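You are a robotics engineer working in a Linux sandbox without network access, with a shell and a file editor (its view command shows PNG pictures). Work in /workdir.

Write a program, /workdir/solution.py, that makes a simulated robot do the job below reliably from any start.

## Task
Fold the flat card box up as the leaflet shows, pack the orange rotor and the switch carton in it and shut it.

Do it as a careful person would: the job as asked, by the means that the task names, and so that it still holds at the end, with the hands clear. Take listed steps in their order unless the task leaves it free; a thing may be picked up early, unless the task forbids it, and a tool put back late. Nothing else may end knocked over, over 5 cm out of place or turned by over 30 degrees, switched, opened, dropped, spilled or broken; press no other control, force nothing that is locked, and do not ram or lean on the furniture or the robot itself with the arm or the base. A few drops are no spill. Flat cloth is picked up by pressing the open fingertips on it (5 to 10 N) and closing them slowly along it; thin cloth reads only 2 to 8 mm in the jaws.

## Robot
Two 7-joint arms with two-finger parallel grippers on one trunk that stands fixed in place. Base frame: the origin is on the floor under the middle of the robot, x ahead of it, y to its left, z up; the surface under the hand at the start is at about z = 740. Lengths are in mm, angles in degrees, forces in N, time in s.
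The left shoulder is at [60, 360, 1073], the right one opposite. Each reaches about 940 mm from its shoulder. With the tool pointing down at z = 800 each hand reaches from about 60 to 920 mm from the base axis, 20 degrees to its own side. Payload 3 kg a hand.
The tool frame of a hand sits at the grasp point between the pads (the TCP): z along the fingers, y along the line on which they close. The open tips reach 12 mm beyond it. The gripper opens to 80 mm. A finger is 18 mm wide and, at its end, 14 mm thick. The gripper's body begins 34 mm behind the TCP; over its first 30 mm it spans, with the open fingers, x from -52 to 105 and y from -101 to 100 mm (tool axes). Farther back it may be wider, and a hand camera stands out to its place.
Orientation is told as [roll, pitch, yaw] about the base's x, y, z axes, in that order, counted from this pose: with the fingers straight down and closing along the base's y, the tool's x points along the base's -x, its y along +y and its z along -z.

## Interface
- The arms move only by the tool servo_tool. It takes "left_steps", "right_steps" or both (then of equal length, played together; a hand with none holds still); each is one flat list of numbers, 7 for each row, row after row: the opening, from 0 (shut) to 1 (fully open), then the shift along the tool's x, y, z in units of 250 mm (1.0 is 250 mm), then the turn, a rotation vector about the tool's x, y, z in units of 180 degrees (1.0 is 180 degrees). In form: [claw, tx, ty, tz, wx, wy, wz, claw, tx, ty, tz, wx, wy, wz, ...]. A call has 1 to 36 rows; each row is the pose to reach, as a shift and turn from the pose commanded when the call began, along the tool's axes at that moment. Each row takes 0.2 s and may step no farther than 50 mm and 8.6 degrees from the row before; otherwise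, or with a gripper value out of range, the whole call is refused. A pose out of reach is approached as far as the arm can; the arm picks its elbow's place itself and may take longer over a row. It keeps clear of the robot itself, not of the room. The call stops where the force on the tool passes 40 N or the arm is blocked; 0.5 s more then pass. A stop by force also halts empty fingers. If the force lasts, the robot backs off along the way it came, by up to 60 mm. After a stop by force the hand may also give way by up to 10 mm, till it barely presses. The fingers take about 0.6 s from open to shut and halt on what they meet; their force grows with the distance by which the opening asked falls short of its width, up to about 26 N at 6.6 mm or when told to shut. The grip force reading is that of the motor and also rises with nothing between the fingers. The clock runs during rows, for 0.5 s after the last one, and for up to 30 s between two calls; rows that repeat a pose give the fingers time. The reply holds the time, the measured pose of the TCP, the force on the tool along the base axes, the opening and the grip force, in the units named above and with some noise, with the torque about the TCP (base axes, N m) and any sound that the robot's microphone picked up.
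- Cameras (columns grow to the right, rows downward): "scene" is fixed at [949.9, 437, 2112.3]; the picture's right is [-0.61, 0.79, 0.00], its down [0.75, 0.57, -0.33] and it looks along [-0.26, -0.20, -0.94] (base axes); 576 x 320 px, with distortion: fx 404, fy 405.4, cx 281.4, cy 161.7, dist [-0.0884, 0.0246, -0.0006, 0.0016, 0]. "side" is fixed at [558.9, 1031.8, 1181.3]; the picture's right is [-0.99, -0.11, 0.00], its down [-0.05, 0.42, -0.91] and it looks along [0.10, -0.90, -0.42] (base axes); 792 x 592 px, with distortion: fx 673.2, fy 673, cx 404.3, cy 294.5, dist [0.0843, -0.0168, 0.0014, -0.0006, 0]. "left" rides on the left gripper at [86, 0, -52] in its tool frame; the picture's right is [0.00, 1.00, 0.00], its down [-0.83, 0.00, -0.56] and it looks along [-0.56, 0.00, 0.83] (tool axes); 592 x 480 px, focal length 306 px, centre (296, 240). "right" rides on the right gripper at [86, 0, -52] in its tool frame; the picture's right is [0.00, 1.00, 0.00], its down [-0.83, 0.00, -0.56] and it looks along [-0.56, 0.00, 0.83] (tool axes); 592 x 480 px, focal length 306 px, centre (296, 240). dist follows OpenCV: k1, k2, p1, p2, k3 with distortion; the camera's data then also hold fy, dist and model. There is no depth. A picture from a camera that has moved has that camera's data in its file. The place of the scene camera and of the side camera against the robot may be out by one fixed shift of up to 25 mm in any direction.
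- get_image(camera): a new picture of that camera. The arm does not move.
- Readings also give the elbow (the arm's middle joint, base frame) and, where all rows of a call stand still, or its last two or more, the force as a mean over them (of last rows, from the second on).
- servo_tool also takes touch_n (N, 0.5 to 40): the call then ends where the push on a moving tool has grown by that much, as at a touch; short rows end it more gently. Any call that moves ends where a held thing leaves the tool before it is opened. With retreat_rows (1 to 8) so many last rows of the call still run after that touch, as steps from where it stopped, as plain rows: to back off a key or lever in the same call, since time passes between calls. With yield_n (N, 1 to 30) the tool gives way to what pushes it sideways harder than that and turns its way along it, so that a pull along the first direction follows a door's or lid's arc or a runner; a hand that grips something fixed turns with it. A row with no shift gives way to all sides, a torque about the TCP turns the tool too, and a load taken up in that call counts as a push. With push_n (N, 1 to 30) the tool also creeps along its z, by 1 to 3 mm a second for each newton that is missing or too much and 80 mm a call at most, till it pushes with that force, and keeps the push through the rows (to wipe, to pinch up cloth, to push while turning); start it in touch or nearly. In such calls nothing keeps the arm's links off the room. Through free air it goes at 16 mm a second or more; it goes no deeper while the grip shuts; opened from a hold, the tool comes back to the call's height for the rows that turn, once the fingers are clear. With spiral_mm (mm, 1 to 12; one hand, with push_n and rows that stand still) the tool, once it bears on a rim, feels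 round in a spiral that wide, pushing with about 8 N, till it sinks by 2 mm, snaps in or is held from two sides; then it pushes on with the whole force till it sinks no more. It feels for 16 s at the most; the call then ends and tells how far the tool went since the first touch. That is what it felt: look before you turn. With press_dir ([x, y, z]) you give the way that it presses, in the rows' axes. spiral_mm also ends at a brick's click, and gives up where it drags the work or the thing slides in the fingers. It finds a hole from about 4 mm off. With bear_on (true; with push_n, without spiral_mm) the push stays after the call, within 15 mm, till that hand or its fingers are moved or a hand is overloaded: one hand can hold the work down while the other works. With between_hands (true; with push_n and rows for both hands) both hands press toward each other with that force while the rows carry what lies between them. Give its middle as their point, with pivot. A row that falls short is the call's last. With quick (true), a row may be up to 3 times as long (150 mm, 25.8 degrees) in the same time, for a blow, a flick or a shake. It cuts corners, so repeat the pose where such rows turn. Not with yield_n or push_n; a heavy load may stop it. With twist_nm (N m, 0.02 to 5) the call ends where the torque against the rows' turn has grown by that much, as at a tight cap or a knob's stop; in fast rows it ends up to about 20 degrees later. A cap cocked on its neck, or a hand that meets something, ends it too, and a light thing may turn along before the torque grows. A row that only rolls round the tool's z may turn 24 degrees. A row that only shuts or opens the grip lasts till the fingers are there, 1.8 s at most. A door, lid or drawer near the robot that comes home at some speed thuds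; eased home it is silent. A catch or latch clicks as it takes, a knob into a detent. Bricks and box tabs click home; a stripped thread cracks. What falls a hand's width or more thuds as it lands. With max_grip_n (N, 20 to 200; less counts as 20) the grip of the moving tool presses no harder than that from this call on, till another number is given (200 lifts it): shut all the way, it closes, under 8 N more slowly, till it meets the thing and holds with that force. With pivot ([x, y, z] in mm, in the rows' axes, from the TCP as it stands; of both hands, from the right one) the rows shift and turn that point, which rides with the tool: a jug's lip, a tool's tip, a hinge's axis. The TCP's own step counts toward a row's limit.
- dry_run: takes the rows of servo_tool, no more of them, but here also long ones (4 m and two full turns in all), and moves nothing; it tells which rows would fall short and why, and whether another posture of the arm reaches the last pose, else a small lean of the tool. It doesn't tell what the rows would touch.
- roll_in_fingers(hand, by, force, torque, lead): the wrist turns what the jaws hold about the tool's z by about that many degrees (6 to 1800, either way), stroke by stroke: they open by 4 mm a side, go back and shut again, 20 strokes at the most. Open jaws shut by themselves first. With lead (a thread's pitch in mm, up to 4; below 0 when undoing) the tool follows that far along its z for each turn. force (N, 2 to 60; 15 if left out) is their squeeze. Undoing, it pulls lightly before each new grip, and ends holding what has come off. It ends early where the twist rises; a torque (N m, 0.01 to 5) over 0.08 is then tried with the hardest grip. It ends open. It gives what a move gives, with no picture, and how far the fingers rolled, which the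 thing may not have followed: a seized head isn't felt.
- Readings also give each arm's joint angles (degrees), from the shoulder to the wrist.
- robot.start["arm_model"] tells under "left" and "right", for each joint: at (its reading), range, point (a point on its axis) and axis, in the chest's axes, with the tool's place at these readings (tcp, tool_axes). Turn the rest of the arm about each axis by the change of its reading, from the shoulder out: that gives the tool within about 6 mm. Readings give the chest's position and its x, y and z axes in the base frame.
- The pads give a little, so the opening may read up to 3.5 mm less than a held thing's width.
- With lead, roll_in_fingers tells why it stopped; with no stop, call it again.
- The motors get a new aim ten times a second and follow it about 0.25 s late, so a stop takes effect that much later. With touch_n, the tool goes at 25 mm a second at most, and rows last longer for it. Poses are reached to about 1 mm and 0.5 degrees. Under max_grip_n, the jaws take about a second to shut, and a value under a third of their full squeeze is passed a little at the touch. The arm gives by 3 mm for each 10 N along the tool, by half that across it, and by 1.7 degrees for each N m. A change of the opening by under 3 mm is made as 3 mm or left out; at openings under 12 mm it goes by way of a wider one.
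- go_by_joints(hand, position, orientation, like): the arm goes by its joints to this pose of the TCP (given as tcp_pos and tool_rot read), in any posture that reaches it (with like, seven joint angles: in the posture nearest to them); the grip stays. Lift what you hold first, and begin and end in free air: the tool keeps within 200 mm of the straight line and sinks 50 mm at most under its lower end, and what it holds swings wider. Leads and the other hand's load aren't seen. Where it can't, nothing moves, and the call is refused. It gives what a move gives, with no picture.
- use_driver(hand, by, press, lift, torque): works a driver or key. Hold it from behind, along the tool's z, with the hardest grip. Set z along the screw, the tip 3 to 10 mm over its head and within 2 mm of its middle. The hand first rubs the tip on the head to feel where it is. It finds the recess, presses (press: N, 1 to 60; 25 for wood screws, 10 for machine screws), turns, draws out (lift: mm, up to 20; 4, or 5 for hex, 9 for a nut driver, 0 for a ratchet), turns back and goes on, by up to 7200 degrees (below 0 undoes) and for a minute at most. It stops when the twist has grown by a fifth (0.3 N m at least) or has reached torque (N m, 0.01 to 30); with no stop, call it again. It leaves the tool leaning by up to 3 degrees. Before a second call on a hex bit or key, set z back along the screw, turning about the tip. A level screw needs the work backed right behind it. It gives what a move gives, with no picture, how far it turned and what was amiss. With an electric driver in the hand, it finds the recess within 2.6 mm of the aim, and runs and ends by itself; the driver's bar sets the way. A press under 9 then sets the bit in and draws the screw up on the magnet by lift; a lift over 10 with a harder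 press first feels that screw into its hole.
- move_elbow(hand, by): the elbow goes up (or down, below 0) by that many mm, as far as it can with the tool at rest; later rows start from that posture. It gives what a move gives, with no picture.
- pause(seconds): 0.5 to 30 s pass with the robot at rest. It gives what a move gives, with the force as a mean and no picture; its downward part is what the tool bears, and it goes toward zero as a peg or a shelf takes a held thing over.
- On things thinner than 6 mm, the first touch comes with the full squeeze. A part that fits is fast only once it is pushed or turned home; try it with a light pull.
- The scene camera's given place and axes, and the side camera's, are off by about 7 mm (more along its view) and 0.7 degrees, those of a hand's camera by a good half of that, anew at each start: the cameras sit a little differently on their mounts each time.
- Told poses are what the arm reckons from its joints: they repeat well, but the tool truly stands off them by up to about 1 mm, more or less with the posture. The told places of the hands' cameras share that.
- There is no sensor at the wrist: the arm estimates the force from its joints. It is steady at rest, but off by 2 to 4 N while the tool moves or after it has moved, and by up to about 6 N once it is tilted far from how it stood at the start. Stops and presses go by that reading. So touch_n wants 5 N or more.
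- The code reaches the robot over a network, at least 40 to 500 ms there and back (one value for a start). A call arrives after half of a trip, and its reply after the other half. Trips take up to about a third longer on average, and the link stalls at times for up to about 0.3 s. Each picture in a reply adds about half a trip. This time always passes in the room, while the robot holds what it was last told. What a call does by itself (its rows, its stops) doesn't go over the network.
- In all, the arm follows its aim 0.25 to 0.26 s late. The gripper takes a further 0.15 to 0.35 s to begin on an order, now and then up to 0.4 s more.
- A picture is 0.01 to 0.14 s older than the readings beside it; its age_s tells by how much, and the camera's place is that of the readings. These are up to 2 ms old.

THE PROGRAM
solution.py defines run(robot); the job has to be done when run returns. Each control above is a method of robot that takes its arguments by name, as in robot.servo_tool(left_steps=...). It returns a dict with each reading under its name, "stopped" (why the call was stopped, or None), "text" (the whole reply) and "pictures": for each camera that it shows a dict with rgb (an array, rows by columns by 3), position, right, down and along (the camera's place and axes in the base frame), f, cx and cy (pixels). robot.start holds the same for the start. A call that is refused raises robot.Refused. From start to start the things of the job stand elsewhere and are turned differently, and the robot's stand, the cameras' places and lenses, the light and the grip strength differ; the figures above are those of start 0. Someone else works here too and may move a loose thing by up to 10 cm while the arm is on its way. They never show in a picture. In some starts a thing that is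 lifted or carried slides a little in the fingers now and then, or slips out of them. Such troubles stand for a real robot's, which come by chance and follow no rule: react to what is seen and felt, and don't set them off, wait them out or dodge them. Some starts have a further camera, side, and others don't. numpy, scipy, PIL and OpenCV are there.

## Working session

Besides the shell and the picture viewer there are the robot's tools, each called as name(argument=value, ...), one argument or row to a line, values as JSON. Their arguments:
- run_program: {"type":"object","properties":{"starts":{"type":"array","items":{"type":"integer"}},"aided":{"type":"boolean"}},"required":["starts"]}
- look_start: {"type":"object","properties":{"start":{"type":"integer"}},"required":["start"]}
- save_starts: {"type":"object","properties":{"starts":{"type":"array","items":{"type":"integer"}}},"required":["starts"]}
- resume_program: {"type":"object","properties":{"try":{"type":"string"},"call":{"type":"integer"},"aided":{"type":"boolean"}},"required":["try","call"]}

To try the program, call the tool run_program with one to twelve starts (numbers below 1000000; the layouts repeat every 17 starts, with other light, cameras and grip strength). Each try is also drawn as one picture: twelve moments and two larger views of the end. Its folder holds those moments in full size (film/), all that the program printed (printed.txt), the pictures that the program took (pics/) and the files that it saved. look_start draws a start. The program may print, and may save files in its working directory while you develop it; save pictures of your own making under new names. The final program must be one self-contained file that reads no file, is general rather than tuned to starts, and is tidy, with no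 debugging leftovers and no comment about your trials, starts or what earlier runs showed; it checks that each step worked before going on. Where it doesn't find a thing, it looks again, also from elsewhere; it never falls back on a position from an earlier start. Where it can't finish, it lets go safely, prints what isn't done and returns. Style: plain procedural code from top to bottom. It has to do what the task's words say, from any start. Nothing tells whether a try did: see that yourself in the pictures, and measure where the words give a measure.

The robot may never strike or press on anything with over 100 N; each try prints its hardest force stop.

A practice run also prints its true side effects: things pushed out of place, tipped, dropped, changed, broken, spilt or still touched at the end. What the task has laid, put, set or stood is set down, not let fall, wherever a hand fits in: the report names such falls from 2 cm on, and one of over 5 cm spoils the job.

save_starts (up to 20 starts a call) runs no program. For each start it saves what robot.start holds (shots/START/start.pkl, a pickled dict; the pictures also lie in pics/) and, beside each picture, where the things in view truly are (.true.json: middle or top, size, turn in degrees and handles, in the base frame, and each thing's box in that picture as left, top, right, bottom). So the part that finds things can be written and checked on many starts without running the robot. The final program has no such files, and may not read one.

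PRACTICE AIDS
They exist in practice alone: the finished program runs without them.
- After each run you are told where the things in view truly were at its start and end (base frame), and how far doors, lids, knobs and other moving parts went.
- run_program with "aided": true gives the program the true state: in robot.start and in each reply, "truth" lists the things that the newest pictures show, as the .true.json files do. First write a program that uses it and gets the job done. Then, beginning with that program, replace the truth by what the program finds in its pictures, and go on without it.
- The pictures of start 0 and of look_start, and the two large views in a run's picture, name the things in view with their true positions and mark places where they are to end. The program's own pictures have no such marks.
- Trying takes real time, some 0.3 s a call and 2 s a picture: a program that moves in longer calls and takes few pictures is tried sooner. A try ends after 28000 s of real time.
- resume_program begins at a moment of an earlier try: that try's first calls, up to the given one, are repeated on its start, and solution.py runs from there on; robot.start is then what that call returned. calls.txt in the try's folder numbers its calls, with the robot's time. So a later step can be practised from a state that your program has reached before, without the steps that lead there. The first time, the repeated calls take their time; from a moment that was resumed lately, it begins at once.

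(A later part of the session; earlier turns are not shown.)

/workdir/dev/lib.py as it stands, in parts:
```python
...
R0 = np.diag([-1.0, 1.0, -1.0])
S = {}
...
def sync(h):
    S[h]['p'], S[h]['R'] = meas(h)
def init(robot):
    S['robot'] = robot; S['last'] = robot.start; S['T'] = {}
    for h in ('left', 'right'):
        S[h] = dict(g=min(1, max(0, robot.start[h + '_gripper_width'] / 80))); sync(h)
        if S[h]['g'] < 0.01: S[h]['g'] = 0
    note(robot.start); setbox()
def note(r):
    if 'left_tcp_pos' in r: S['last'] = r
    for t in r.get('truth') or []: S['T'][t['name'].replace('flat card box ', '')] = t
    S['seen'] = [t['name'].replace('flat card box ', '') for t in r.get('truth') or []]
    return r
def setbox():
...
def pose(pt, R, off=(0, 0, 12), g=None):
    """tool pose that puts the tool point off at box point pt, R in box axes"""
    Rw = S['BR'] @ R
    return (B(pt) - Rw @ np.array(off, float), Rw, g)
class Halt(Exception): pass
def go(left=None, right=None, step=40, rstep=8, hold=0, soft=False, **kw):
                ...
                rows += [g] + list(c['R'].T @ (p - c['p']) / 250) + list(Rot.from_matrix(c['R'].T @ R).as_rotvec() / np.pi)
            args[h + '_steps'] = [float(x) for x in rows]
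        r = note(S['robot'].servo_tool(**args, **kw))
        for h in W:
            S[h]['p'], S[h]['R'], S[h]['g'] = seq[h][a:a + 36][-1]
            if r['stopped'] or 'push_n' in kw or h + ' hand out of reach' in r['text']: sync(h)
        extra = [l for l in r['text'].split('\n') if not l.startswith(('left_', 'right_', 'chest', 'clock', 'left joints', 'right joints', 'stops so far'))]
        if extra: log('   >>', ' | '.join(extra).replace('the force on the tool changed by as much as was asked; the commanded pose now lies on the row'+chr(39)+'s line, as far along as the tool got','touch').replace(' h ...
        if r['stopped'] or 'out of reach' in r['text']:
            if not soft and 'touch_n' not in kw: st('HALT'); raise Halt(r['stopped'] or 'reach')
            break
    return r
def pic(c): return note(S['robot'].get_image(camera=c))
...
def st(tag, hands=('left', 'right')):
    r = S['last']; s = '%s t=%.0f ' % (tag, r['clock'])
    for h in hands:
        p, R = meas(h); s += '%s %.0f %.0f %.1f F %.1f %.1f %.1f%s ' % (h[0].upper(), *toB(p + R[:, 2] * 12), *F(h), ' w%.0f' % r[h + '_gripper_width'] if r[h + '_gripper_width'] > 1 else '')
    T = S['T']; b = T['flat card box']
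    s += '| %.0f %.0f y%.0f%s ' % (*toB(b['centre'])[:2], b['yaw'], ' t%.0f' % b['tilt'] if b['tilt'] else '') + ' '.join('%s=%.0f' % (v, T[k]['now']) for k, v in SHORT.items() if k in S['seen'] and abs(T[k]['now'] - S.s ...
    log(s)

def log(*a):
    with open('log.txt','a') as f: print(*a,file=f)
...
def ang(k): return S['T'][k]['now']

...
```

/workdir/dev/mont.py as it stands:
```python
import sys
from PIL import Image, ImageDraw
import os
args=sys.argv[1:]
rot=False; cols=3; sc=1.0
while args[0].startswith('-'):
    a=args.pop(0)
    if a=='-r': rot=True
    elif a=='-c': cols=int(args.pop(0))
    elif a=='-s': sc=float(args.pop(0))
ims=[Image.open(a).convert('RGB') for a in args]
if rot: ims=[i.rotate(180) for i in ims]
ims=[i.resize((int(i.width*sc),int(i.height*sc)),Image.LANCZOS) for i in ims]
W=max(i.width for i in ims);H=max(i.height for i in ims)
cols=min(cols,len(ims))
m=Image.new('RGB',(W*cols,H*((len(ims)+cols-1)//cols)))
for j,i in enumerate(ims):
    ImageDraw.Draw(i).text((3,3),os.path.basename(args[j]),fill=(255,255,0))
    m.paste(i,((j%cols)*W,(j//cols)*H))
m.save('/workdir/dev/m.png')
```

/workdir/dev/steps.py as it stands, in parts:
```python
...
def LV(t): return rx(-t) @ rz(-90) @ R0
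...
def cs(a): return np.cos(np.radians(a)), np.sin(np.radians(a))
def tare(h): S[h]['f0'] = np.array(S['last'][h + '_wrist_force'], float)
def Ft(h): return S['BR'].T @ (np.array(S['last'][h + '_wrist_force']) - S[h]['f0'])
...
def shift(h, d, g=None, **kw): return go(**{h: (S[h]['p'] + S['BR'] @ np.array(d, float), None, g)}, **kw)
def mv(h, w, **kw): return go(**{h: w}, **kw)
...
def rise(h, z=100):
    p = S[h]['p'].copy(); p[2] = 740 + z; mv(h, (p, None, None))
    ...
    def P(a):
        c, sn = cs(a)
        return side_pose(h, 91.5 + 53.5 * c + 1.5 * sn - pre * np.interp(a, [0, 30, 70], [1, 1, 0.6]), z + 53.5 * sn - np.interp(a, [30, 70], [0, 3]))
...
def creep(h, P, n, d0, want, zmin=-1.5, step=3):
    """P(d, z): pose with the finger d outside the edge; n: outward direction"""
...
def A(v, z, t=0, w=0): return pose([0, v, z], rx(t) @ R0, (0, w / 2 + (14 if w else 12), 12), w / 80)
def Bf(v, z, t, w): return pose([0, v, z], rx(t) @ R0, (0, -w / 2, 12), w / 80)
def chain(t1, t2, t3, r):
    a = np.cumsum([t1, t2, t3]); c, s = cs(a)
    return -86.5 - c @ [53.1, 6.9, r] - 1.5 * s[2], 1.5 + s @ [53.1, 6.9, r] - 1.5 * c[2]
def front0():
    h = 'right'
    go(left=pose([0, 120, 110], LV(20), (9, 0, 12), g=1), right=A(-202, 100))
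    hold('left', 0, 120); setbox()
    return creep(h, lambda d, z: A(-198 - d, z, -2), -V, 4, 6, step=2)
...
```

resume_program(
  try="022_start1",
  call=134,
  aided=true,
)

```text
start 1: the program ran to its end; ended at 295 s after 11 calls; force stops 1, the hardest at 42 N; side effects: spares inner is still touched; spares back is still touched; picture: runs/023_start1/film.png
truly, at the start (base frame, mm): flat card box middle [599.0, 76.0, 741.0], turned 0.0 degrees; orange rotor middle [602.0, -228.0, 749.0], turned -91.0 degrees; flat card box inside top [599.0, 77.0, 743.0], turned 0.0 degrees; switch carton middle [424.0, -190.0, 749.0], turned -151.0 degrees; flat card box left side middle [481.0, 76.0, 741.0], turned to 0.0 degrees (shut 90.0, open 0.0); flat card box inner wall middle [598.0, -97.0, 741.0], turned to -0.0 degrees (shut 90.0, open 0.0); flat card box left back ear middle [482.0, 189.0, 741.0], turned to 0.0 degrees (shut 90.0, open 0.0); flat card box back wall middle [600.0, 189.0, 741.0], turned to -0.0 degrees (shut 90.0, open 0.0); flat card box wall top middle [599.0, -68.0, 741.0], turned to -0.0 degrees (shut 90.0, open 0.0); flat card box left front ear middle [481.0, -36.0, 741.0], turned to -0.0 degrees (shut 90.0, open 0.0); flat card box front wall middle [599.0, -38.0, 741.0], turned to -0.0 degrees (shut 90.0, open 0.0); flat card box left lid wing middle [493.0, 301.0, 741.0], turned to 0.0 degrees (shut 90.0, open 0.0); flat card box right side middle [717.0, 75.0, 741.0], turned to 0.0 degrees (shut 90.0, open 0.0); flat card box lid middle [600.0, 297.0, 741.0], turned to 0.0 degrees (shut 90.0, open 0.0); flat card box right back ear middle [718.0, 188.0, 741.0], turned to 0.0 degrees (shut 90.0, open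 0.0); flat card box right front ear middle [717.0, -38.0, 741.0], turned to -0.0 degrees (shut 90.0, open 0.0)
truly, at the end (base frame, mm): flat card box middle [535.0, 78.0, 741.0], turned 2.0 degrees; orange rotor middle [602.0, -228.0, 749.0], turned -91.0 degrees; flat card box inside top [535.0, 80.0, 743.0], turned 2.0 degrees; switch carton middle [424.0, -190.0, 749.0], turned -151.0 degrees; flat card box wall top middle [538.0, 8.0, 794.0], turned to 56.2 degrees (shut 90.0, open 0.0); flat card box back wall middle [532.0, 192.0, 741.0], turned to 0.0 degrees (shut 90.0, open 0.0); flat card box inner wall middle [537.0, 36.0, 801.0], turned to 8.2 degrees (shut 90.0, open 0.0); flat card box front wall middle [538.0, -2.0, 767.0], turned to 103.7 degrees (shut 90.0, open 0.0); flat card box left back ear middle [459.0, 162.0, 776.0], turned to 83.9 degrees (shut 90.0, open 0.0); flat card box right back ear middle [608.0, 167.0, 777.0], turned to 84.1 degrees (shut 90.0, open 0.0); flat card box left front ear middle [452.0, 17.0, 772.0], turned to 146.3 degrees (shut 90.0, open 0.0); flat card box right front ear middle [623.0, 22.0, 773.0], turned to 144.4 degrees (shut 90.0, open 0.0); flat card box lid middle [528.0, 300.0, 741.0], turned to 0.0 degrees (shut 90.0, open 0.0); flat card box left side middle [435.0, 75.0, 767.0], turned to 70.2 degrees (shut 90.0, open 0.0); flat card box right side middle [637.0, 82.0, 766.0], turned to 66.9 degrees (shut 90.0, open 0.0); flat card box left lid wing middle [420.0, 299.0, 742.0], turned to 0.1 degrees (shut 90.0, open 0.0)
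truly, parts that move: flat card box left side turns from 90 (shut) to 0 (open) degrees: 0 at the start, 0 to 76.9 on the way, 70.2 at the end; flat card box inner wall turns from 90 (shut) to 0 (open) degrees: -0 at the start, -0 to 14.1 on the way, 8.2 at the end; flat card box left back ear turns from 90 (shut) to 0 (open) degrees: 0 at the start, 0 to 84 on the way, 83.9 at the end; flat card box back wall turns from 90 (shut) to 0 (open) degrees: -0 at the start, -0 to 1.3 on the way, 0 at the end; flat card box wall top turns from 90 (shut) to 0 (open) degrees: -0 at the start, -0.3 to 56.2 on the way, 56.2 at the end; flat card box left front ear turns from 90 (shut) to 0 (open) degrees: -0 at the start, -0 to 147.2 on the way, 146.3 at the end; flat card box front wall turns from 90 (shut) to 0 (open) degrees: -0 at the start, -0 to 104.5 on the way, 103.7 at the end; flat card box left lid wing turns from 90 (shut) to 0 (open) degrees: 0 at the start, 0 to 0.1 on the way, 0.1 at the end
```

```bash
/workdir/dev/L
```

```text
/workdir/runs/023_start1
r78 t=276 R -1 -100 92.9 F -0.1 -2.1 0.5 | 0 -0 y2 Ls=77 Rs=76 LF=87 RF=87 LB=84 RB=84 fw=81 wt=15 iw=6
psi60 t=277 R 0 -87 88.3 F 2.5 -2.0 2.0 | 0 -0 y2 LF=92 RF=93 fw=91
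psi45 t=279 R -0 -77 82.0 F 0.3 -1.1 4.2 | 0 -0 y2 LF=106 RF=104 fw=94 wt=19 iw=10
psi35 t=280 R -0 -71 76.6 F 1.7 -0.8 7.6 | 0 -0 y2 LF=109 RF=107 wt=26 iw=13
psi25 t=282 R -0 -67 69.6 F 2.4 -0.7 7.1 | 0 -0 y2 LF=105 wt=40
opened t=286 R -1 -83 59.3 F 0.0 -1.8 4.9 w34 | 0 -0 y2 Ls=74 Rs=74 LF=113 RF=114 fw=96 iw=9
B z50 w30 t=288 R -0 -80 57.8 F 2.2 -4.0 6.1 w30 | 0 -0 y2 Ls=73 LF=119 RF=121 fw=97 wt=45
B z49 w30 t=290 R -1 -75 56.6 F 2.2 -4.3 5.7 w30 | 0 -0 y2 Ls=70 Rs=72 LF=136 RF=141 fw=101 iw=8
B z46 w30 t=292 R -0 -73 54.6 F 1.6 -2.1 10.5 w31 | 0 -0 y2 Rs=70 LF=141 fw=103 wt=54
B z42 w30 t=293 R -0 -72 55.2 F -5.3 -4.0 23.1 w31 | 0 -0 y2 LF=147 RF=147 fw=104 wt=55
 >> stopped in row 5 (right hand): the force on the tool passed its limit at 42 N 
HALT t=295 L 0 111 6.4 F -0.4 2.0 4.3 w80 R 2 -69 57.8 F 4.0 -0.6 4.2 w25 | 1 1 y2 Rs=67 RF=144 fw=104
halt stopped in row 5 (right hand): the force on the tool passed its limit at 42 N (the readings are from after the stop); the commanded pose is now the measured one
```

```bash
cd /workdir; python3 - <<'E'
s=open('dev/steps.py').read()
s=s[:s.index('def front0(')]
s+='''def hold_ears(n=24):
    h = 'left'; R = LV(15); P = lambda z: pose([0, 87, z], R, g=1)
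    mv(h, P(100)); mv(h, P(68), step=20, hold=2); tare(h)
    mv(h, P(54), step=2, hold=1); st('ears54', [h])
    for i in range(5):
        f = Ft(h)
        if abs(f[2] - n) < 3: break
        shift(h, [-0.5 if i == 0 else 0, 0, np.clip((f[2] - n) / 3.4, -4, 3)], step=1.5, hold=1); st(' press', [h])
def front0():
    h = 'right'
    go(left=pose([0, 87, 110], LV(15), g=1), right=A(-202, 100))
    hold_ears(); setbox()
    return creep(h, lambda d, z: A(-198 - d, z, -2), -V, 4, 6, step=2)
def front1(d, z):
    h = 'right'; R = ['right']
    def lift(t, pre, dz, lean):
        v, zz = chain(t, .5 * t, .5 * t, 51.5)
        return A(v + pre, zz + dz, lean)
    mv(h, [lift(t, -d, z, -2 if t < 17 else 0) for t in (1, 2, 4, 6, 8, 10, 12, 14, 16, 19, 22, 25, 28, 31, 34)], hold=1); st('t34', R)
    mv(h, [lift(t, -d * (t - 10) / 24, z, 0) for t in (30, 26, 22, 18, 14, 10)] + [A(-208, 22, 0)], hold=1); st('back', R)
    mv(h, [A(-208, 5, 0), A(-198, 6, 0), A(-194, 10, 0)], step=5, hold=1); st('re', R)
    for tt in ([10, 13, 16, 20, 24], [28, 32, 36, 40, 43, 46]):
        mv(h, [lift(t, 3, -12, min(8, t / 3)) for t in tt], hold=1); st('t%d' % tt[-1], R)
    if ang('front wall') < 25: raise Halt('lost')
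def front2():
    h = 'right'; R = ['right']
    o = np.array([-85.5, 54.6])
    def C(psi): return o + 43 * np.array(cs(psi)) + 1.5 * np.array(cs(psi + 90))
    mv(h, [A(-105, 95, 8), A(*C(80), 10)], step=8, hold=1); st('r80', R)
    for psi, t in ((65, 12), (45, 15), (25, 15), (10, 15)):
        mv(h, A(*C(psi), t), step=5, hold=1); st('psi%d' % psi, R)
    mv(h, [A(*C(10), 15, w) for w in (6, 13, 20, 27, 36) for k in range(3)], hold=1); st('opened', R)
    for v, zz, t, w in ((-90, 46, 12, 36), (-89, 41, 8, 36), (-88, 34, 4, 32), (-88, 28, 0, 26), (-88, 23, 0, 18), (-88, 20, 0, 0)):
        if w == 0: mv(h, pose([0, -83, 20], R0, g=0), hold=5)
        else: mv(h, Bf(v, zz, t, w), step=3, hold=2)
        st('B z%d w%d' % (zz, w), R)
    pic('side')
    mv(h, pose([0, -83, 20], R0, g=.4), hold=5); st('open', R); rise(h, 110); st('up', R)
'''
open('dev/steps.py','w').write(s)
E
dev/mk <<'E'
def run(robot):
    init(robot)
    try:
        front1(*front0()); front2(); rise('left', 130)
        pic('side'); st('end')
    except Halt as e: log('halt', e)
E
```

```text
(no output)
```

resume_program(
  try="019_start1",
  call=113,
  aided=true,
)

```text
start 1: the program ran to its end; ended at 290 s after 27 calls; force stops 1, the hardest at 44 N; side effects: spares inner is still touched; spares right back ear is still touched; spares left back ear is still touched; picture: runs/024_start1/film.png
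truly, at the start (base frame, mm): flat card box middle [599.0, 76.0, 741.0], turned 0.0 degrees; orange rotor middle [602.0, -228.0, 749.0], turned -91.0 degrees; flat card box inside top [599.0, 77.0, 743.0], turned 0.0 degrees; switch carton middle [424.0, -190.0, 749.0], turned -151.0 degrees; flat card box left side middle [481.0, 76.0, 741.0], turned to 0.0 degrees (shut 90.0, open 0.0); flat card box inner wall middle [598.0, -97.0, 741.0], turned to -0.0 degrees (shut 90.0, open 0.0); flat card box left back ear middle [482.0, 189.0, 741.0], turned to 0.0 degrees (shut 90.0, open 0.0); flat card box back wall middle [600.0, 189.0, 741.0], turned to -0.0 degrees (shut 90.0, open 0.0); flat card box wall top middle [599.0, -68.0, 741.0], turned to -0.0 degrees (shut 90.0, open 0.0); flat card box left front ear middle [481.0, -36.0, 741.0], turned to -0.0 degrees (shut 90.0, open 0.0); flat card box front wall middle [599.0, -38.0, 741.0], turned to -0.0 degrees (shut 90.0, open 0.0); flat card box left lid wing middle [493.0, 301.0, 741.0], turned to 0.0 degrees (shut 90.0, open 0.0); flat card box right side middle [717.0, 75.0, 741.0], turned to 0.0 degrees (shut 90.0, open 0.0); flat card box lid middle [600.0, 297.0, 741.0], turned to 0.0 degrees (shut 90.0, open 0.0); flat card box right back ear middle [718.0, 188.0, 741.0], turned to 0.0 degrees (shut 90.0, open 0.0); flat card box right front ear middle [717.0, -38.0, 741.0], turned to -0.0 degrees (shut 90.0, open 0.0)
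truly, at the end (base frame, mm): flat card box middle [536.0, 77.0, 741.0], turned 2.0 degrees; orange rotor middle [602.0, -228.0, 749.0], turned -91.0 degrees; flat card box inside top [536.0, 78.0, 743.0], turned 2.0 degrees; switch carton middle [424.0, -190.0, 749.0], turned -151.0 degrees; flat card box wall top middle [539.0, -3.0, 796.0], turned to 50.8 degrees (shut 90.0, open 0.0); flat card box inner wall middle [538.0, 25.0, 802.0], turned to 26.6 degrees (shut 90.0, open 0.0); flat card box front wall middle [539.0, -8.0, 768.0], turned to 94.2 degrees (shut 90.0, open 0.0); flat card box back wall middle [532.0, 190.0, 741.0], turned to 0.0 degrees (shut 90.0, open 0.0); flat card box right back ear middle [601.0, 166.0, 773.0], turned to 82.3 degrees (shut 90.0, open 0.0); flat card box left back ear middle [465.0, 162.0, 773.0], turned to 82.1 degrees (shut 90.0, open 0.0); flat card box left front ear middle [467.0, 5.0, 772.0], turned to 119.2 degrees (shut 90.0, open 0.0); flat card box right front ear middle [609.0, 10.0, 772.0], turned to 117.8 degrees (shut 90.0, open 0.0); flat card box left side middle [440.0, 73.0, 768.0], turned to 79.6 degrees (shut 90.0, open 0.0); flat card box right side middle [633.0, 80.0, 768.0], turned to 78.9 degrees (shut 90.0, open 0.0); flat card box lid middle [529.0, 298.0, 742.0], turned to -0.0 degrees (shut 90.0, open 0.0); flat card box right lid wing middle [636.0, 305.0, 742.0], turned to 0.1 degrees (shut 90.0, open 0.0)
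truly, parts that move: flat card box left side turns from 90 (shut) to 0 (open) degrees: 0 at the start, 0 to 80.6 on the way, 79.6 at the end; flat card box inner wall turns from 90 (shut) to 0 (open) degrees: -0 at the start, -0 to 28.2 on the way, 26.6 at the end; flat card box left back ear turns from 90 (shut) to 0 (open) degrees: 0 at the start, 0 to 84 on the way, 82.1 at the end; flat card box back wall turns from 90 (shut) to 0 (open) degrees: -0 at the start, -0 to 0.8 on the way, 0 at the end; flat card box wall top turns from 90 (shut) to 0 (open) degrees: -0 at the start, -0.3 to 62 on the way, 50.8 at the end; flat card box left front ear turns from 90 (shut) to 0 (open) degrees: -0 at the start, -0 to 120.7 on the way, 119.2 at the end; flat card box front wall turns from 90 (shut) to 0 (open) degrees: -0 at the start, -0 to 94.7 on the way, 94.2 at the end; flat card box left lid wing turns from 90 (shut) to 0 (open) degrees: 0 at the start, 0 to 0.1 on the way, 0.1 at the end
```

```bash
/workdir/dev/L
```

```text
/workdir/runs/024_start1
ears54 t=241 L 1 86 57.9 F -0.4 2.4 8.0 w80 | 1 0 y2 Ls=78 Rs=76 LF=85 RF=84 LB=84 RB=84
 press t=243 L 2 86 57.0 F -0.6 2.6 13.1 w79 | 1 0 y2 Ls=79
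 press t=244 L 1 86 56.4 F -0.4 2.9 17.7 w78 | 1 -1 y2 
 press t=246 L 2 86 55.9 F -2.1 3.8 20.2 w78 | 1 -1 y2 
eng d-4 z-0.7 t=256 L 2 87 55.8 F -0.8 4.7 19.6 w78 R -0 -210 0.7 F -1.4 -10.3 4.2 | 0 -0 y2 Rs=77 LB=83 RB=83
t34 t=260 R -0 -165 84.0 F 1.5 -4.9 2.9 | 0 1 y2 fw=34 wt=23 iw=14
back t=263 R -0 -220 22.2 F 1.2 -0.7 -0.3 | 0 1 y2 fw=10 wt=8 iw=1
re t=266 R 0 -209 10.8 F -0.1 -7.5 3.3 | 0 1 y2 wt=11 iw=3
t24 t=268 R -0 -186 50.6 F -0.2 -1.1 -1.4 | 0 1 y2 fw=28 wt=13 iw=5
t46 t=270 R -0 -134 84.8 F 1.9 -4.4 1.5 | 1 1 y2 fw=57 wt=18 iw=8
r80 t=273 R -1 -92 95.2 F 2.4 -1.7 1.4 | 1 1 y2 t1 LF=89 RF=89 fw=86 wt=14 iw=6
psi65 t=275 R -1 -81 92.2 F 3.2 -3.6 1.0 | 1 1 y2 t1 LF=100 RF=98 LB=84 fw=92 wt=16 iw=7
psi45 t=277 R -1 -69 84.1 F 1.7 -3.5 2.7 | 1 1 y2 LF=118 RF=111 fw=94 wt=25 iw=12
psi25 t=278 R -0 -59 72.6 F 2.3 -2.9 2.8 | 1 1 y2 LF=120 RF=114 wt=46
psi10 t=280 R -1 -56 65.3 F -0.7 -5.9 9.8 | 1 1 y2 Rs=78 RF=115 wt=55 iw=14
opened t=284 R -0 -71 60.7 F 1.5 2.7 9.6 w37 | 1 1 y2 LF=112 RF=114 fw=91 wt=62 iw=12
B z46 w36 t=286 R 0 -69 59.6 F -3.4 -0.9 19.5 w37 | 1 1 y2 Ls=80 Rs=80 LF=116 RF=118 LB=82 fw=94 wt=60 iw=15
B z41 w36 t=288 R 0 -69 58.6 F -6.7 -6.1 29.7 w36 | 1 1 y2 RB=82 wt=52 iw=28
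 >> stopped in row 3 (right hand): the force on the tool passed its limit at 44 N 
HALT t=290 L 3 89 56.7 F -0.8 2.9 7.6 w79 R 2 -67 61.7 F 3.7 -2.4 6.8 w32 | 2 1 y2 RF=117 wt=51 iw=27
halt stopped in row 3 (right hand): the force on the tool passed its limit at 44 N (the readings are from after the stop); the commanded pose is now the measured one
```

```bash
cd /workdir; python3 - <<'E'
s=open('dev/steps.py').read()
a=s.index("def hold_ears("); b=s.index("def front0(")
s=s[:a]+'''def hold_ears(n=22):
    h = 'left'; R = LV(15); P = lambda z, w: pose([0, 87, z], R, g=w / 80)
    mv(h, P(100, 80)); mv(h, P(68, 80), step=20, hold=2); tare(h)
    z = 55
    mv(h, P(z, 80), step=2, hold=1); st('ears', [h])
    for w in (74, 68, 62, 56, 52):
        z += np.clip((Ft(h)[2] - 14) / 3.4, -3, 2)
        mv(h, P(z, w), step=1.5, hold=3); st(' draw', [h])
    for i in range(5):
        f = Ft(h)
        if abs(f[2] - n) < 3: break
        shift(h, [-0.5 if i == 0 else 0, 0, np.clip((f[2] - n) / 3.4, -4, 3)], step=1.5, hold=1); st(' press', [h])
'''+s[b:]
open('dev/steps.py','w').write(s)
E
dev/mk <<'E'
def run(robot):
    init(robot)
    try:
        front1(*front0()); front2(); rise('left', 130)
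        pic('side'); st('end')
    except Halt as e: log('halt', e)
E
```

```text
(no output)
```

resume_program(
  try="019_start1",
  call=113,
  aided=true,
)

```text
start 1: the program ran to its end; ended at 301 s after 33 calls; force stops 1, the hardest at 44 N; side effects: spares inner is still touched; spares right back ear is still touched; spares left back ear is still touched; picture: runs/025_start1/film.png
truly, at the start (base frame, mm): flat card box middle [599.0, 76.0, 741.0], turned 0.0 degrees; orange rotor middle [602.0, -228.0, 749.0], turned -91.0 degrees; flat card box inside top [599.0, 77.0, 743.0], turned 0.0 degrees; switch carton middle [424.0, -190.0, 749.0], turned -151.0 degrees; flat card box left side middle [481.0, 76.0, 741.0], turned to 0.0 degrees (shut 90.0, open 0.0); flat card box inner wall middle [598.0, -97.0, 741.0], turned to -0.0 degrees (shut 90.0, open 0.0); flat card box left back ear middle [482.0, 189.0, 741.0], turned to 0.0 degrees (shut 90.0, open 0.0); flat card box back wall middle [600.0, 189.0, 741.0], turned to -0.0 degrees (shut 90.0, open 0.0); flat card box wall top middle [599.0, -68.0, 741.0], turned to -0.0 degrees (shut 90.0, open 0.0); flat card box left front ear middle [481.0, -36.0, 741.0], turned to -0.0 degrees (shut 90.0, open 0.0); flat card box front wall middle [599.0, -38.0, 741.0], turned to -0.0 degrees (shut 90.0, open 0.0); flat card box left lid wing middle [493.0, 301.0, 741.0], turned to 0.0 degrees (shut 90.0, open 0.0); flat card box right side middle [717.0, 75.0, 741.0], turned to 0.0 degrees (shut 90.0, open 0.0); flat card box lid middle [600.0, 297.0, 741.0], turned to 0.0 degrees (shut 90.0, open 0.0); flat card box right back ear middle [718.0, 188.0, 741.0], turned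 to 0.0 degrees (shut 90.0, open 0.0); flat card box right front ear middle [717.0, -38.0, 741.0], turned to -0.0 degrees (shut 90.0, open 0.0)
truly, at the end (base frame, mm): flat card box middle [535.0, 76.0, 741.0], turned 2.0 degrees; orange rotor middle [602.0, -228.0, 749.0], turned -91.0 degrees; flat card box inside top [535.0, 78.0, 743.0], turned 2.0 degrees; switch carton middle [424.0, -190.0, 749.0], turned -151.0 degrees; flat card box inner wall middle [538.0, -12.0, 793.0], turned to 5.6 degrees (shut 90.0, open 0.0); flat card box wall top middle [539.0, -40.0, 784.0], turned to 105.5 degrees (shut 90.0, open 0.0); flat card box front wall middle [538.0, -27.0, 762.0], turned to 51.7 degrees (shut 90.0, open 0.0); flat card box back wall middle [532.0, 189.0, 742.0], turned to 0.0 degrees (shut 90.0, open 0.0); flat card box right back ear middle [596.0, 166.0, 768.0], turned to 80.8 degrees (shut 90.0, open 0.0); flat card box left back ear middle [470.0, 161.0, 768.0], turned to 82.0 degrees (shut 90.0, open 0.0); flat card box left front ear middle [476.0, -10.0, 768.0], turned to 87.7 degrees (shut 90.0, open 0.0); flat card box right front ear middle [600.0, -5.0, 768.0], turned to 90.3 degrees (shut 90.0, open 0.0); flat card box left side middle [444.0, 73.0, 768.0], turned to 89.9 degrees (shut 90.0, open 0.0); flat card box right side middle [627.0, 79.0, 768.0], turned to 89.1 degrees (shut 90.0, open 0.0); flat card box lid middle [529.0, 297.0, 742.0], turned to -0.0 degrees (shut 90.0, open 0.0); flat card box right lid wing middle [636.0, 304.0, 742.0], turned to 0.1 degrees (shut 90.0, open 0.0)
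truly, parts that move: flat card box left side turns from 90 (shut) to 0 (open) degrees: 0 at the start, 0 to 90.8 on the way, 89.9 at the end; flat card box inner wall turns from 90 (shut) to 0 (open) degrees: -0 at the start, -1.4 to 12.2 on the way, 5.6 at the end; flat card box left back ear turns from 90 (shut) to 0 (open) degrees: 0 at the start, 0 to 84.5 on the way, 82 at the end; flat card box back wall turns from 90 (shut) to 0 (open) degrees: -0 at the start, -0 to 0.4 on the way, 0 at the end; flat card box wall top turns from 90 (shut) to 0 (open) degrees: -0 at the start, -0.3 to 106.7 on the way, 105.5 at the end; flat card box left front ear turns from 90 (shut) to 0 (open) degrees: -0 at the start, -0 to 91.4 on the way, 87.7 at the end; flat card box front wall turns from 90 (shut) to 0 (open) degrees: -0 at the start, -0 to 90.5 on the way, 51.7 at the end; flat card box left lid wing turns from 90 (shut) to 0 (open) degrees: 0 at the start, 0 to 0 on the way, 0 at the end
```

```bash
/workdir/dev/L
```

```text
/workdir/runs/025_start1
ears t=240 L 1 87 57.9 F -2.1 3.0 6.8 w80 | -0 0 y2 Ls=78 Rs=76 LF=85 RF=84 LB=84 RB=84
 draw t=242 L 1 87 56.1 F -2.3 2.8 10.6 w73 | 1 0 y2 Ls=80 Rs=78
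 draw t=244 L 1 87 53.9 F -1.6 2.5 10.1 w67 | 1 0 y2 Ls=82 Rs=81
 draw t=246 L 1 87 52.1 F -0.9 2.1 7.8 w62 | 1 -1 y2 Ls=84 Rs=84
 draw t=248 L 1 87 50.0 F -0.9 3.4 8.0 w55 | 1 -1 y2 Ls=86 Rs=85
 draw t=250 L 1 87 48.4 F -1.8 2.2 6.2 w52 | 1 -1 y2 Ls=87 Rs=87
 press t=252 L 1 88 46.5 F -1.9 1.7 12.4 w51 | 1 -1 y2 Ls=88 Rs=88
 press t=253 L 2 87 45.1 F -3.9 3.0 16.2 w50 | 1 -1 y2 Ls=89
 press t=255 L 2 87 44.3 F -1.7 3.7 19.5 w50 | 1 -1 y2 Rs=89
 press t=256 L 2 88 43.9 F -1.6 3.1 20.2 w50 | 1 -1 y2 RB=83
eng d-4 z-1.4 t=267 L 2 89 43.9 F -0.7 4.6 19.0 w50 R -0 -210 0.8 F -3.5 -12.6 7.1 | -0 -0 y2 Ls=90 LB=82 RB=82
t34 t=271 R -1 -163 82.7 F 1.7 0.3 0.2 | -0 -0 y2 fw=5 wt=6 iw=-1
back t=274 R -0 -220 22.0 F 0.9 -0.8 0.3 | -0 -0 y2 Rs=90
re t=277 R -0 -208 10.7 F 1.3 -4.9 1.5 | -0 -0 y2 wt=7 iw=-0
t24 t=279 R -0 -186 51.8 F 0.3 -4.9 2.2 | 1 -0 y2 fw=21 wt=20 iw=9
t46 t=281 R -0 -135 85.7 F 0.5 -4.2 1.9 | 1 -0 y2 LF=88 RF=88 fw=52 wt=28 iw=11
r80 t=284 R -0 -92 95.9 F 0.8 -1.6 -0.3 | 1 -0 y2 LF=89 RF=89 fw=84 wt=20 iw=6
psi65 t=285 R -1 -81 92.3 F 2.6 -2.2 1.7 | 1 -0 y2 fw=90 wt=21
psi45 t=287 R -1 -69 83.7 F 1.6 -3.9 1.4 | -0 -0 y2 wt=34 iw=12
psi25 t=289 R -1 -60 71.6 F 2.3 -4.7 2.3 | -0 -0 y2 wt=53
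psi10 t=291 R -1 -56 63.6 F 0.0 -5.2 5.6 | -0 -0 y2 wt=69 iw=10
opened t=295 R -1 -74 58.4 F 1.2 -0.4 6.4 w36 | -0 -0 y2 LF=88 RF=88 fw=49 wt=106 iw=8
B z46 w36 t=297 R -1 -73 57.0 F -4.9 -5.5 15.6 w37 | -0 -0 y2 
B z41 w36 t=299 R -1 -72 55.7 F -7.6 -10.1 25.1 w37 | -0 -0 y2 LF=91 RF=91 wt=107 iw=7
 >> stopped in row 4 (right hand): the force on the tool passed its limit at 44 N 
HALT t=300 L 3 90 45.9 F -1.4 4.9 8.6 w51 R 0 -73 55.7 F -0.2 -1.1 5.8 w32 | 1 -0 y2 Rs=89 LF=88 fw=52 wt=106 iw=6
halt stopped in row 4 (right hand): the force on the tool passed its limit at 44 N (the readings are from after the stop); the commanded pose is now the measured one
```

```bash
cd /workdir; grep -n " 28[0-5]\." runs/025_start1/calls.txt; python3 - <<'E'
s=open('dev/steps.py').read()
s=s[:s.index('def front2(')]
s+='''def front2():
    h = 'right'; R = ['right']; W = 42
    o = np.array([-85.5, 54.6])
    def C(psi, r): return o + r * np.array(cs(psi)) + 1.5 * np.array(cs(psi + 90))
    mv(h, [A(-115, 92, 8, w) for w in (0, 7, 14, 21, 28, 35, W) for k in range(2)], step=8, hold=2); st('opened', R)
    mv(h, [A(-100, 96, 10, W), A(*C(80, 43), 12, W)], step=8, hold=1); st('r80', R)
    mv(h, [A(*C(65, 43), 16, W), A(*C(45, 43), 22, W)], step=5, hold=1); st('psi45', R)
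    mv(h, A(*C(25, 45), 26, W), step=5, hold=1); st('psi25', R)
    for v, zz, t, w in ((-90, 46, 20, W), (-89, 43, 14, W), (-88.5, 37, 8, W), (-88, 30, 4, 38), (-88, 24, 0, 30), (-88, 20, 0, 22), (-88, 18, 0, 14), (-88, 20, 0, 0)):
        if w == 0: mv(h, pose([0, -83, 18], R0, g=0), hold=5)
        else: mv(h, Bf(v, zz, t, w), step=3, hold=2)
        st('B z%d w%d' % (zz, w), R)
    pic('side')
    mv(h, pose([0, -83, 18], R0, g=.4), hold=5); st('open', R); rise(h, 110); st('up', R)
'''
open('dev/steps.py','w').write(s)
E
dev/mk <<'E'
def run(robot):
    init(robot)
    try:
        front2(); rise('left', 130)
        pic('side'); st('end')
    except Halt as e: log('halt', e)
E
```

```text
137:137 281.1 s servo_tool
138:138 283.7 s servo_tool
139:139 285.4 s servo_tool
```

resume_program(
  try="025_start1",
  call=137,
  aided=true,
)

```text
start 1: the program ran to its end; ended at 305 s after 10 calls; force stops 0; side effects: spares front is still touched; spares inner is still touched; spares right back ear is still touched; spares left back ear is still touched; picture: runs/026_start1/film.png
truly, at the start (base frame, mm): flat card box middle [599.0, 76.0, 741.0], turned 0.0 degrees; orange rotor middle [602.0, -228.0, 749.0], turned -91.0 degrees; flat card box inside top [599.0, 77.0, 743.0], turned 0.0 degrees; switch carton middle [424.0, -190.0, 749.0], turned -151.0 degrees; flat card box left side middle [481.0, 76.0, 741.0], turned to 0.0 degrees (shut 90.0, open 0.0); flat card box inner wall middle [598.0, -97.0, 741.0], turned to -0.0 degrees (shut 90.0, open 0.0); flat card box left back ear middle [482.0, 189.0, 741.0], turned to 0.0 degrees (shut 90.0, open 0.0); flat card box back wall middle [600.0, 189.0, 741.0], turned to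 -0.0 degrees (shut 90.0, open 0.0); flat card box wall top middle [599.0, -68.0, 741.0], turned to -0.0 degrees (shut 90.0, open 0.0); flat card box left front ear middle [481.0, -36.0, 741.0], turned to -0.0 degrees (shut 90.0, open 0.0); flat card box front wall middle [599.0, -38.0, 741.0], turned to -0.0 degrees (shut 90.0, open 0.0); flat card box left lid wing middle [493.0, 301.0, 741.0], turned to 0.0 degrees (shut 90.0, open 0.0); flat card box right side middle [717.0, 75.0, 741.0], turned to 0.0 degrees (shut 90.0, open 0.0); flat card box lid middle [600.0, 297.0, 741.0], turned to 0.0 degrees (shut 90.0, open 0.0); flat card box right back ear middle [718.0, 188.0, 741.0], turned to 0.0 degrees (shut 90.0, open 0.0); flat card box right front ear middle [717.0, -38.0, 741.0], turned to -0.0 degrees (shut 90.0, open 0.0)
truly, at the end (base frame, mm): flat card box middle [535.0, 77.0, 742.0], turned 2.0 degrees; orange rotor middle [602.0, -228.0, 749.0], turned -91.0 degrees; flat card box inside top [535.0, 79.0, 744.0], turned 2.0 degrees; switch carton middle [424.0, -190.0, 749.0], turned -151.0 degrees; flat card box inner wall middle [537.0, 5.0, 771.0], turned to 72.9 degrees (shut 90.0, open 0.0); flat card box front wall middle [538.0, -9.0, 769.0], turned to 89.2 degrees (shut 90.0, open 0.0); flat card box wall top middle [538.0, -6.0, 796.0], turned to 89.5 degrees (shut 90.0, open 0.0); flat card box back wall middle [532.0, 191.0, 741.0], turned to 0.4 degrees (shut 90.0, open 0.0); flat card box right front ear middle [600.0, -4.0, 770.0], turned to 89.6 degrees (shut 90.0, open 0.0); flat card box left front ear middle [475.0, -8.0, 769.0], turned to 89.6 degrees (shut 90.0, open 0.0); flat card box right back ear middle [595.0, 166.0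, 768.0], turned to 83.0 degrees (shut 90.0, open 0.0); flat card box left back ear middle [470.0, 162.0, 768.0], turned to 83.9 degrees (shut 90.0, open 0.0); flat card box right side middle [627.0, 80.0, 769.0], turned to 89.4 degrees (shut 90.0, open 0.0); flat card box left side middle [444.0, 75.0, 769.0], turned to 89.9 degrees (shut 90.0, open 0.0); flat card box lid middle [528.0, 299.0, 741.0], turned to -0.0 degrees (shut 90.0, open 0.0); flat card box right lid wing middle [636.0, 305.0, 742.0], turned to 0.1 degrees (shut 90.0, open 0.0)
truly, parts that move: flat card box left side turns from 90 (shut) to 0 (open) degrees: 0 at the start, 0 to 91.1 on the way, 89.9 at the end; flat card box inner wall turns from 90 (shut) to 0 (open) degrees: -0 at the start, -1.4 to 72.9 on the way, 72.9 at the end; flat card box left back ear turns from 90 (shut) to 0 (open) degrees: 0 at the start, 0 to 84.5 on the way, 83.9 at the end; flat card box back wall turns from 90 (shut) to 0 (open) degrees: -0 at the start, -0 to 0.5 on the way, 0.4 at the end; flat card box wall top turns from 90 (shut) to 0 (open) degrees: -0 at the start, -0.3 to 98.7 on the way, 89.5 at the end; flat card box left front ear turns from 90 (shut) to 0 (open) degrees: -0 at the start, -0 to 90.1 on the way, 89.6 at the end; flat card box front wall turns from 90 (shut) to 0 (open) degrees: -0 at the start, -0 to 90.5 on the way, 89.2 at the end; flat card box left lid wing turns from 90 (shut) to 0 (open) degrees: 0 at the start, 0 to 0 on the way, 0 at the end
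```

```bash
/workdir/dev/L
```

```text
/workdir/runs/026_start1
opened t=286 R -0 -149 85.2 F 2.0 -1.2 1.4 w42 | 0 -0 y2 Ls=91 Rs=90 LF=88 RF=88 LB=82 RB=82 fw=63 wt=18 iw=5
r80 t=288 R -0 -113 87.6 F 2.6 -2.3 1.2 w42 | 0 -0 y2 LF=89 RF=89 fw=86
psi45 t=290 R 0 -89 71.7 F 1.9 -5.0 2.6 w42 | 0 -0 y2 fw=90 wt=36 iw=12
psi25 t=292 R 0 -77 59.3 F 0.1 -4.3 4.0 w42 | 0 -0 y2 wt=57 iw=11
B z46 w42 t=294 R 0 -70 53.5 F 1.3 -1.8 4.2 w42 | 0 -0 y2 wt=73
B z43 w42 t=296 R 0 -67 47.8 F 1.7 -0.5 2.8 w42 | 0 -0 y2 wt=86
B z37 w42 t=298 R 0 -67 40.5 F 2.0 -3.1 5.1 w42 | 0 -0 y2 wt=98
B z30 w38 t=301 R 1 -69 32.5 F 2.8 -3.5 6.0 w38 | 0 -0 y2 iw=27
B z24 w30 t=302 R 1 -73 25.7 F 1.9 -3.9 6.8 w29 | 0 -0 y2 wt=99 iw=46
 >> stopped in row 4 (right hand): the held thing left the tool; the commanded pose is now the measured one
HALT t=305 L 2 89 46.4 F -1.6 2.8 6.4 w51 R 1 -77 23.7 F 1.3 -4.7 2.8 w19 | 0 1 y2 Rs=89 LB=84 RB=83 fw=89 wt=90 iw=73
halt stopped in row 4 (right hand): the held thing left the tool; the commanded pose is now the measured one
```

```bash
cd /workdir; tail -1 runs/026_start1/calls.txt; python3 - <<'E'
s=open('dev/lib.py').read()
s=s.replace("""        if r['stopped'] or 'out of reach' in r['text']:
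            if not soft""","""        if r['stopped']:
            for h in ('left', 'right'): sync(h)
        if r['stopped'] or 'out of reach' in r['text']:
            if 'held thing left' in r['text']: break
            if not soft""")
open('dev/lib.py','w').write(s)
E
dev/mk <<'E'
def run(robot):
    init(robot); h='right'; R=[h]
    try:
        shift('left', [0,0,-3], step=1.5, hold=1); st('a')
        mv(h, Bf(-88, 18, 0, 16), step=3, hold=2); st('w16', R)
        mv(h, pose([0, -82, 18], R0, g=0), hold=5); st('shut', R); log(S['last']['text'][-300:])
        mv(h, pose([0, -83, 18], R0, g=.4), hold=5); st('open', R); rise(h, 110); st('up', R)
        rise('left', 130); note(robot.pause(seconds=5))
        mv('left', pose([0, 60, 200], LV(0), g=1)); pic('left')
        pic('side'); st('end')
    except Halt as e: log('halt', e)
E
```

```text
147 304.7 s servo_tool
```

resume_program(
  try="026_start1",
  call=147,
  aided=true,
)

```text
start 1: the program ran to its end; ended at 325 s after 10 calls; force stops 0; side effects: none; picture: runs/027_start1/film.png
truly, at the start (base frame, mm): flat card box middle [599.0, 76.0, 741.0], turned 0.0 degrees; orange rotor middle [602.0, -228.0, 749.0], turned -91.0 degrees; flat card box inside top [599.0, 77.0, 743.0], turned 0.0 degrees; switch carton middle [424.0, -190.0, 749.0], turned -151.0 degrees; flat card box left side middle [481.0, 76.0, 741.0], turned to 0.0 degrees (shut 90.0, open 0.0); flat card box inner wall middle [598.0, -97.0, 741.0], turned to -0.0 degrees (shut 90.0, open 0.0); flat card box left back ear middle [482.0, 189.0, 741.0], turned to 0.0 degrees (shut 90.0, open 0.0); flat card box back wall middle [600.0, 189.0, 741.0], turned to -0.0 degrees (shut 90.0, open 0.0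); flat card box wall top middle [599.0, -68.0, 741.0], turned to -0.0 degrees (shut 90.0, open 0.0); flat card box left front ear middle [481.0, -36.0, 741.0], turned to -0.0 degrees (shut 90.0, open 0.0); flat card box front wall middle [599.0, -38.0, 741.0], turned to -0.0 degrees (shut 90.0, open 0.0); flat card box left lid wing middle [493.0, 301.0, 741.0], turned to 0.0 degrees (shut 90.0, open 0.0); flat card box right side middle [717.0, 75.0, 741.0], turned to 0.0 degrees (shut 90.0, open 0.0); flat card box lid middle [600.0, 297.0, 741.0], turned to 0.0 degrees (shut 90.0, open 0.0); flat card box right back ear middle [718.0, 188.0, 741.0], turned to 0.0 degrees (shut 90.0, open 0.0); flat card box right front ear middle [717.0, -38.0, 741.0], turned to -0.0 degrees (shut 90.0, open 0.0)
truly, at the end (base frame, mm): flat card box middle [536.0, 67.0, 742.0], turned 2.0 degrees; orange rotor middle [602.0, -228.0, 749.0], turned -91.0 degrees; flat card box inside top [536.0, 69.0, 743.0], turned 2.0 degrees; switch carton middle [424.0, -190.0, 749.0], turned -151.0 degrees; flat card box inner wall middle [539.0, -28.0, 803.0], turned to 40.9 degrees (shut 90.0, open 0.0); flat card box wall top middle [539.0, -51.0, 786.0], turned to 56.6 degrees (shut 90.0, open 0.0); flat card box front wall middle [539.0, -36.0, 762.0], turned to 51.4 degrees (shut 90.0, open 0.0); flat card box left front ear middle [471.0, -20.0, 773.0], turned to 85.3 degrees (shut 90.0, open 0.0); flat card box right front ear middle [607.0, -17.0, 774.0], turned to 84.4 degrees (shut 90.0, open 0.0); flat card box left side middle [440.0, 64.0, 768.0], turned to 79.6 degrees (shut 90.0, open 0.0); flat card box right side middle [633.0, 70.0, 768.0], turned to 77.8 degrees (shut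 90.0, open 0.0); flat card box left back ear middle [465.0, 155.0, 773.0], turned to 75.7 degrees (shut 90.0, open 0.0); flat card box right back ear middle [603.0, 160.0, 774.0], turned to 75.1 degrees (shut 90.0, open 0.0); flat card box back wall middle [533.0, 180.0, 742.0], turned to -0.2 degrees (shut 90.0, open 0.0); flat card box lid middle [530.0, 288.0, 741.0], turned to 0.1 degrees (shut 90.0, open 0.0); flat card box left lid wing middle [422.0, 289.0, 742.0], turned to 0.1 degrees (shut 90.0, open 0.0)
truly, parts that move: flat card box left side turns from 90 (shut) to 0 (open) degrees: 0 at the start, 0 to 91.1 on the way, 79.6 at the end; flat card box inner wall turns from 90 (shut) to 0 (open) degrees: -0 at the start, -0 to 77.3 on the way, 40.9 at the end; flat card box left back ear turns from 90 (shut) to 0 (open) degrees: 0 at the start, 0 to 83.9 on the way, 75.7 at the end; flat card box back wall turns from 90 (shut) to 0 (open) degrees: -0 at the start, -0.2 to 5.7 on the way, -0.2 at the end; flat card box wall top turns from 90 (shut) to 0 (open) degrees: -0 at the start, -0 to 98.7 on the way, 56.6 at the end; flat card box left front ear turns from 90 (shut) to 0 (open) degrees: -0 at the start, -0 to 90.1 on the way, 85.3 at the end; flat card box front wall turns from 90 (shut) to 0 (open) degrees: -0 at the start, -0 to 90.5 on the way, 51.4 at the end; flat card box left lid wing turns from 90 (shut) to 0 (open) degrees: 0 at the start, 0 to 0.1 on the way, 0.1 at the end
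```

```bash
cd /workdir; dev/L; ls runs/027*/pics; tail -1 runs/027*/calls.txt; python3 dev/mont.py -c 2 -s 0.9 $(ls runs/027*/pics/*.png | tail -2)
```

```text
/workdir/runs/027_start1
a t=306 L 2 88 45.1 F -2.3 4.0 11.3 w50 R 1 -77 23.4 F 2.1 -1.1 2.9 w22 | -0 -0 y2 Ls=91 Rs=90 LF=90 RF=90 LB=83 RB=82 fw=89 wt=93 iw=65
w16 t=308 R 1 -78 22.4 F -1.8 -0.5 12.8 w20 | -0 -0 y2 fw=90 wt=91 iw=69
shut t=310 R 1 -78 22.5 F 0.9 2.0 11.3 w19 | -0 -0 y2 wt=85 iw=77
.8
right_finger_force: 37.5
right_joint angles: [49.4, 37.1, -11.9, 115.0, 15.6, 28.9, 24.4]
right_elbow: [238.9, -177.2, 1276.0]
right joints allow a turn about the tool's z of: [80.0, -280.0]
chest position: [-0.3, 0.1, 1073.0]
chest axes: [[1.0, 0.0, 0.0004], [0.0, 1.0, 0.0], [0004, 0.0, 1.0]]
open t=312 R -1 -82 16.4 F 0.1 3.4 -0.3 w32 | -0 -0 y2 fw=89 wt=90 iw=71
up t=314 R -0 -82 96.7 F 0.6 -0.3 -0.9 w32 | 2 -9 y2 t6 Rs=91 LF=88 RF=88 LB=78 RB=77 fw=52 wt=57 iw=41 bw=6
end t=323 L 0 60 197.4 F 1.6 1.8 1.1 w80 R -0 -81 96.7 F 0.1 -0.5 -0.5 w32 | 1 -10 y2 Ls=80 Rs=78 LF=85 RF=84 LB=76 RB=75 bw=-0
200_left.json
200_left.png
201_side.json
201_side.png
157 324.3 s get_image
```

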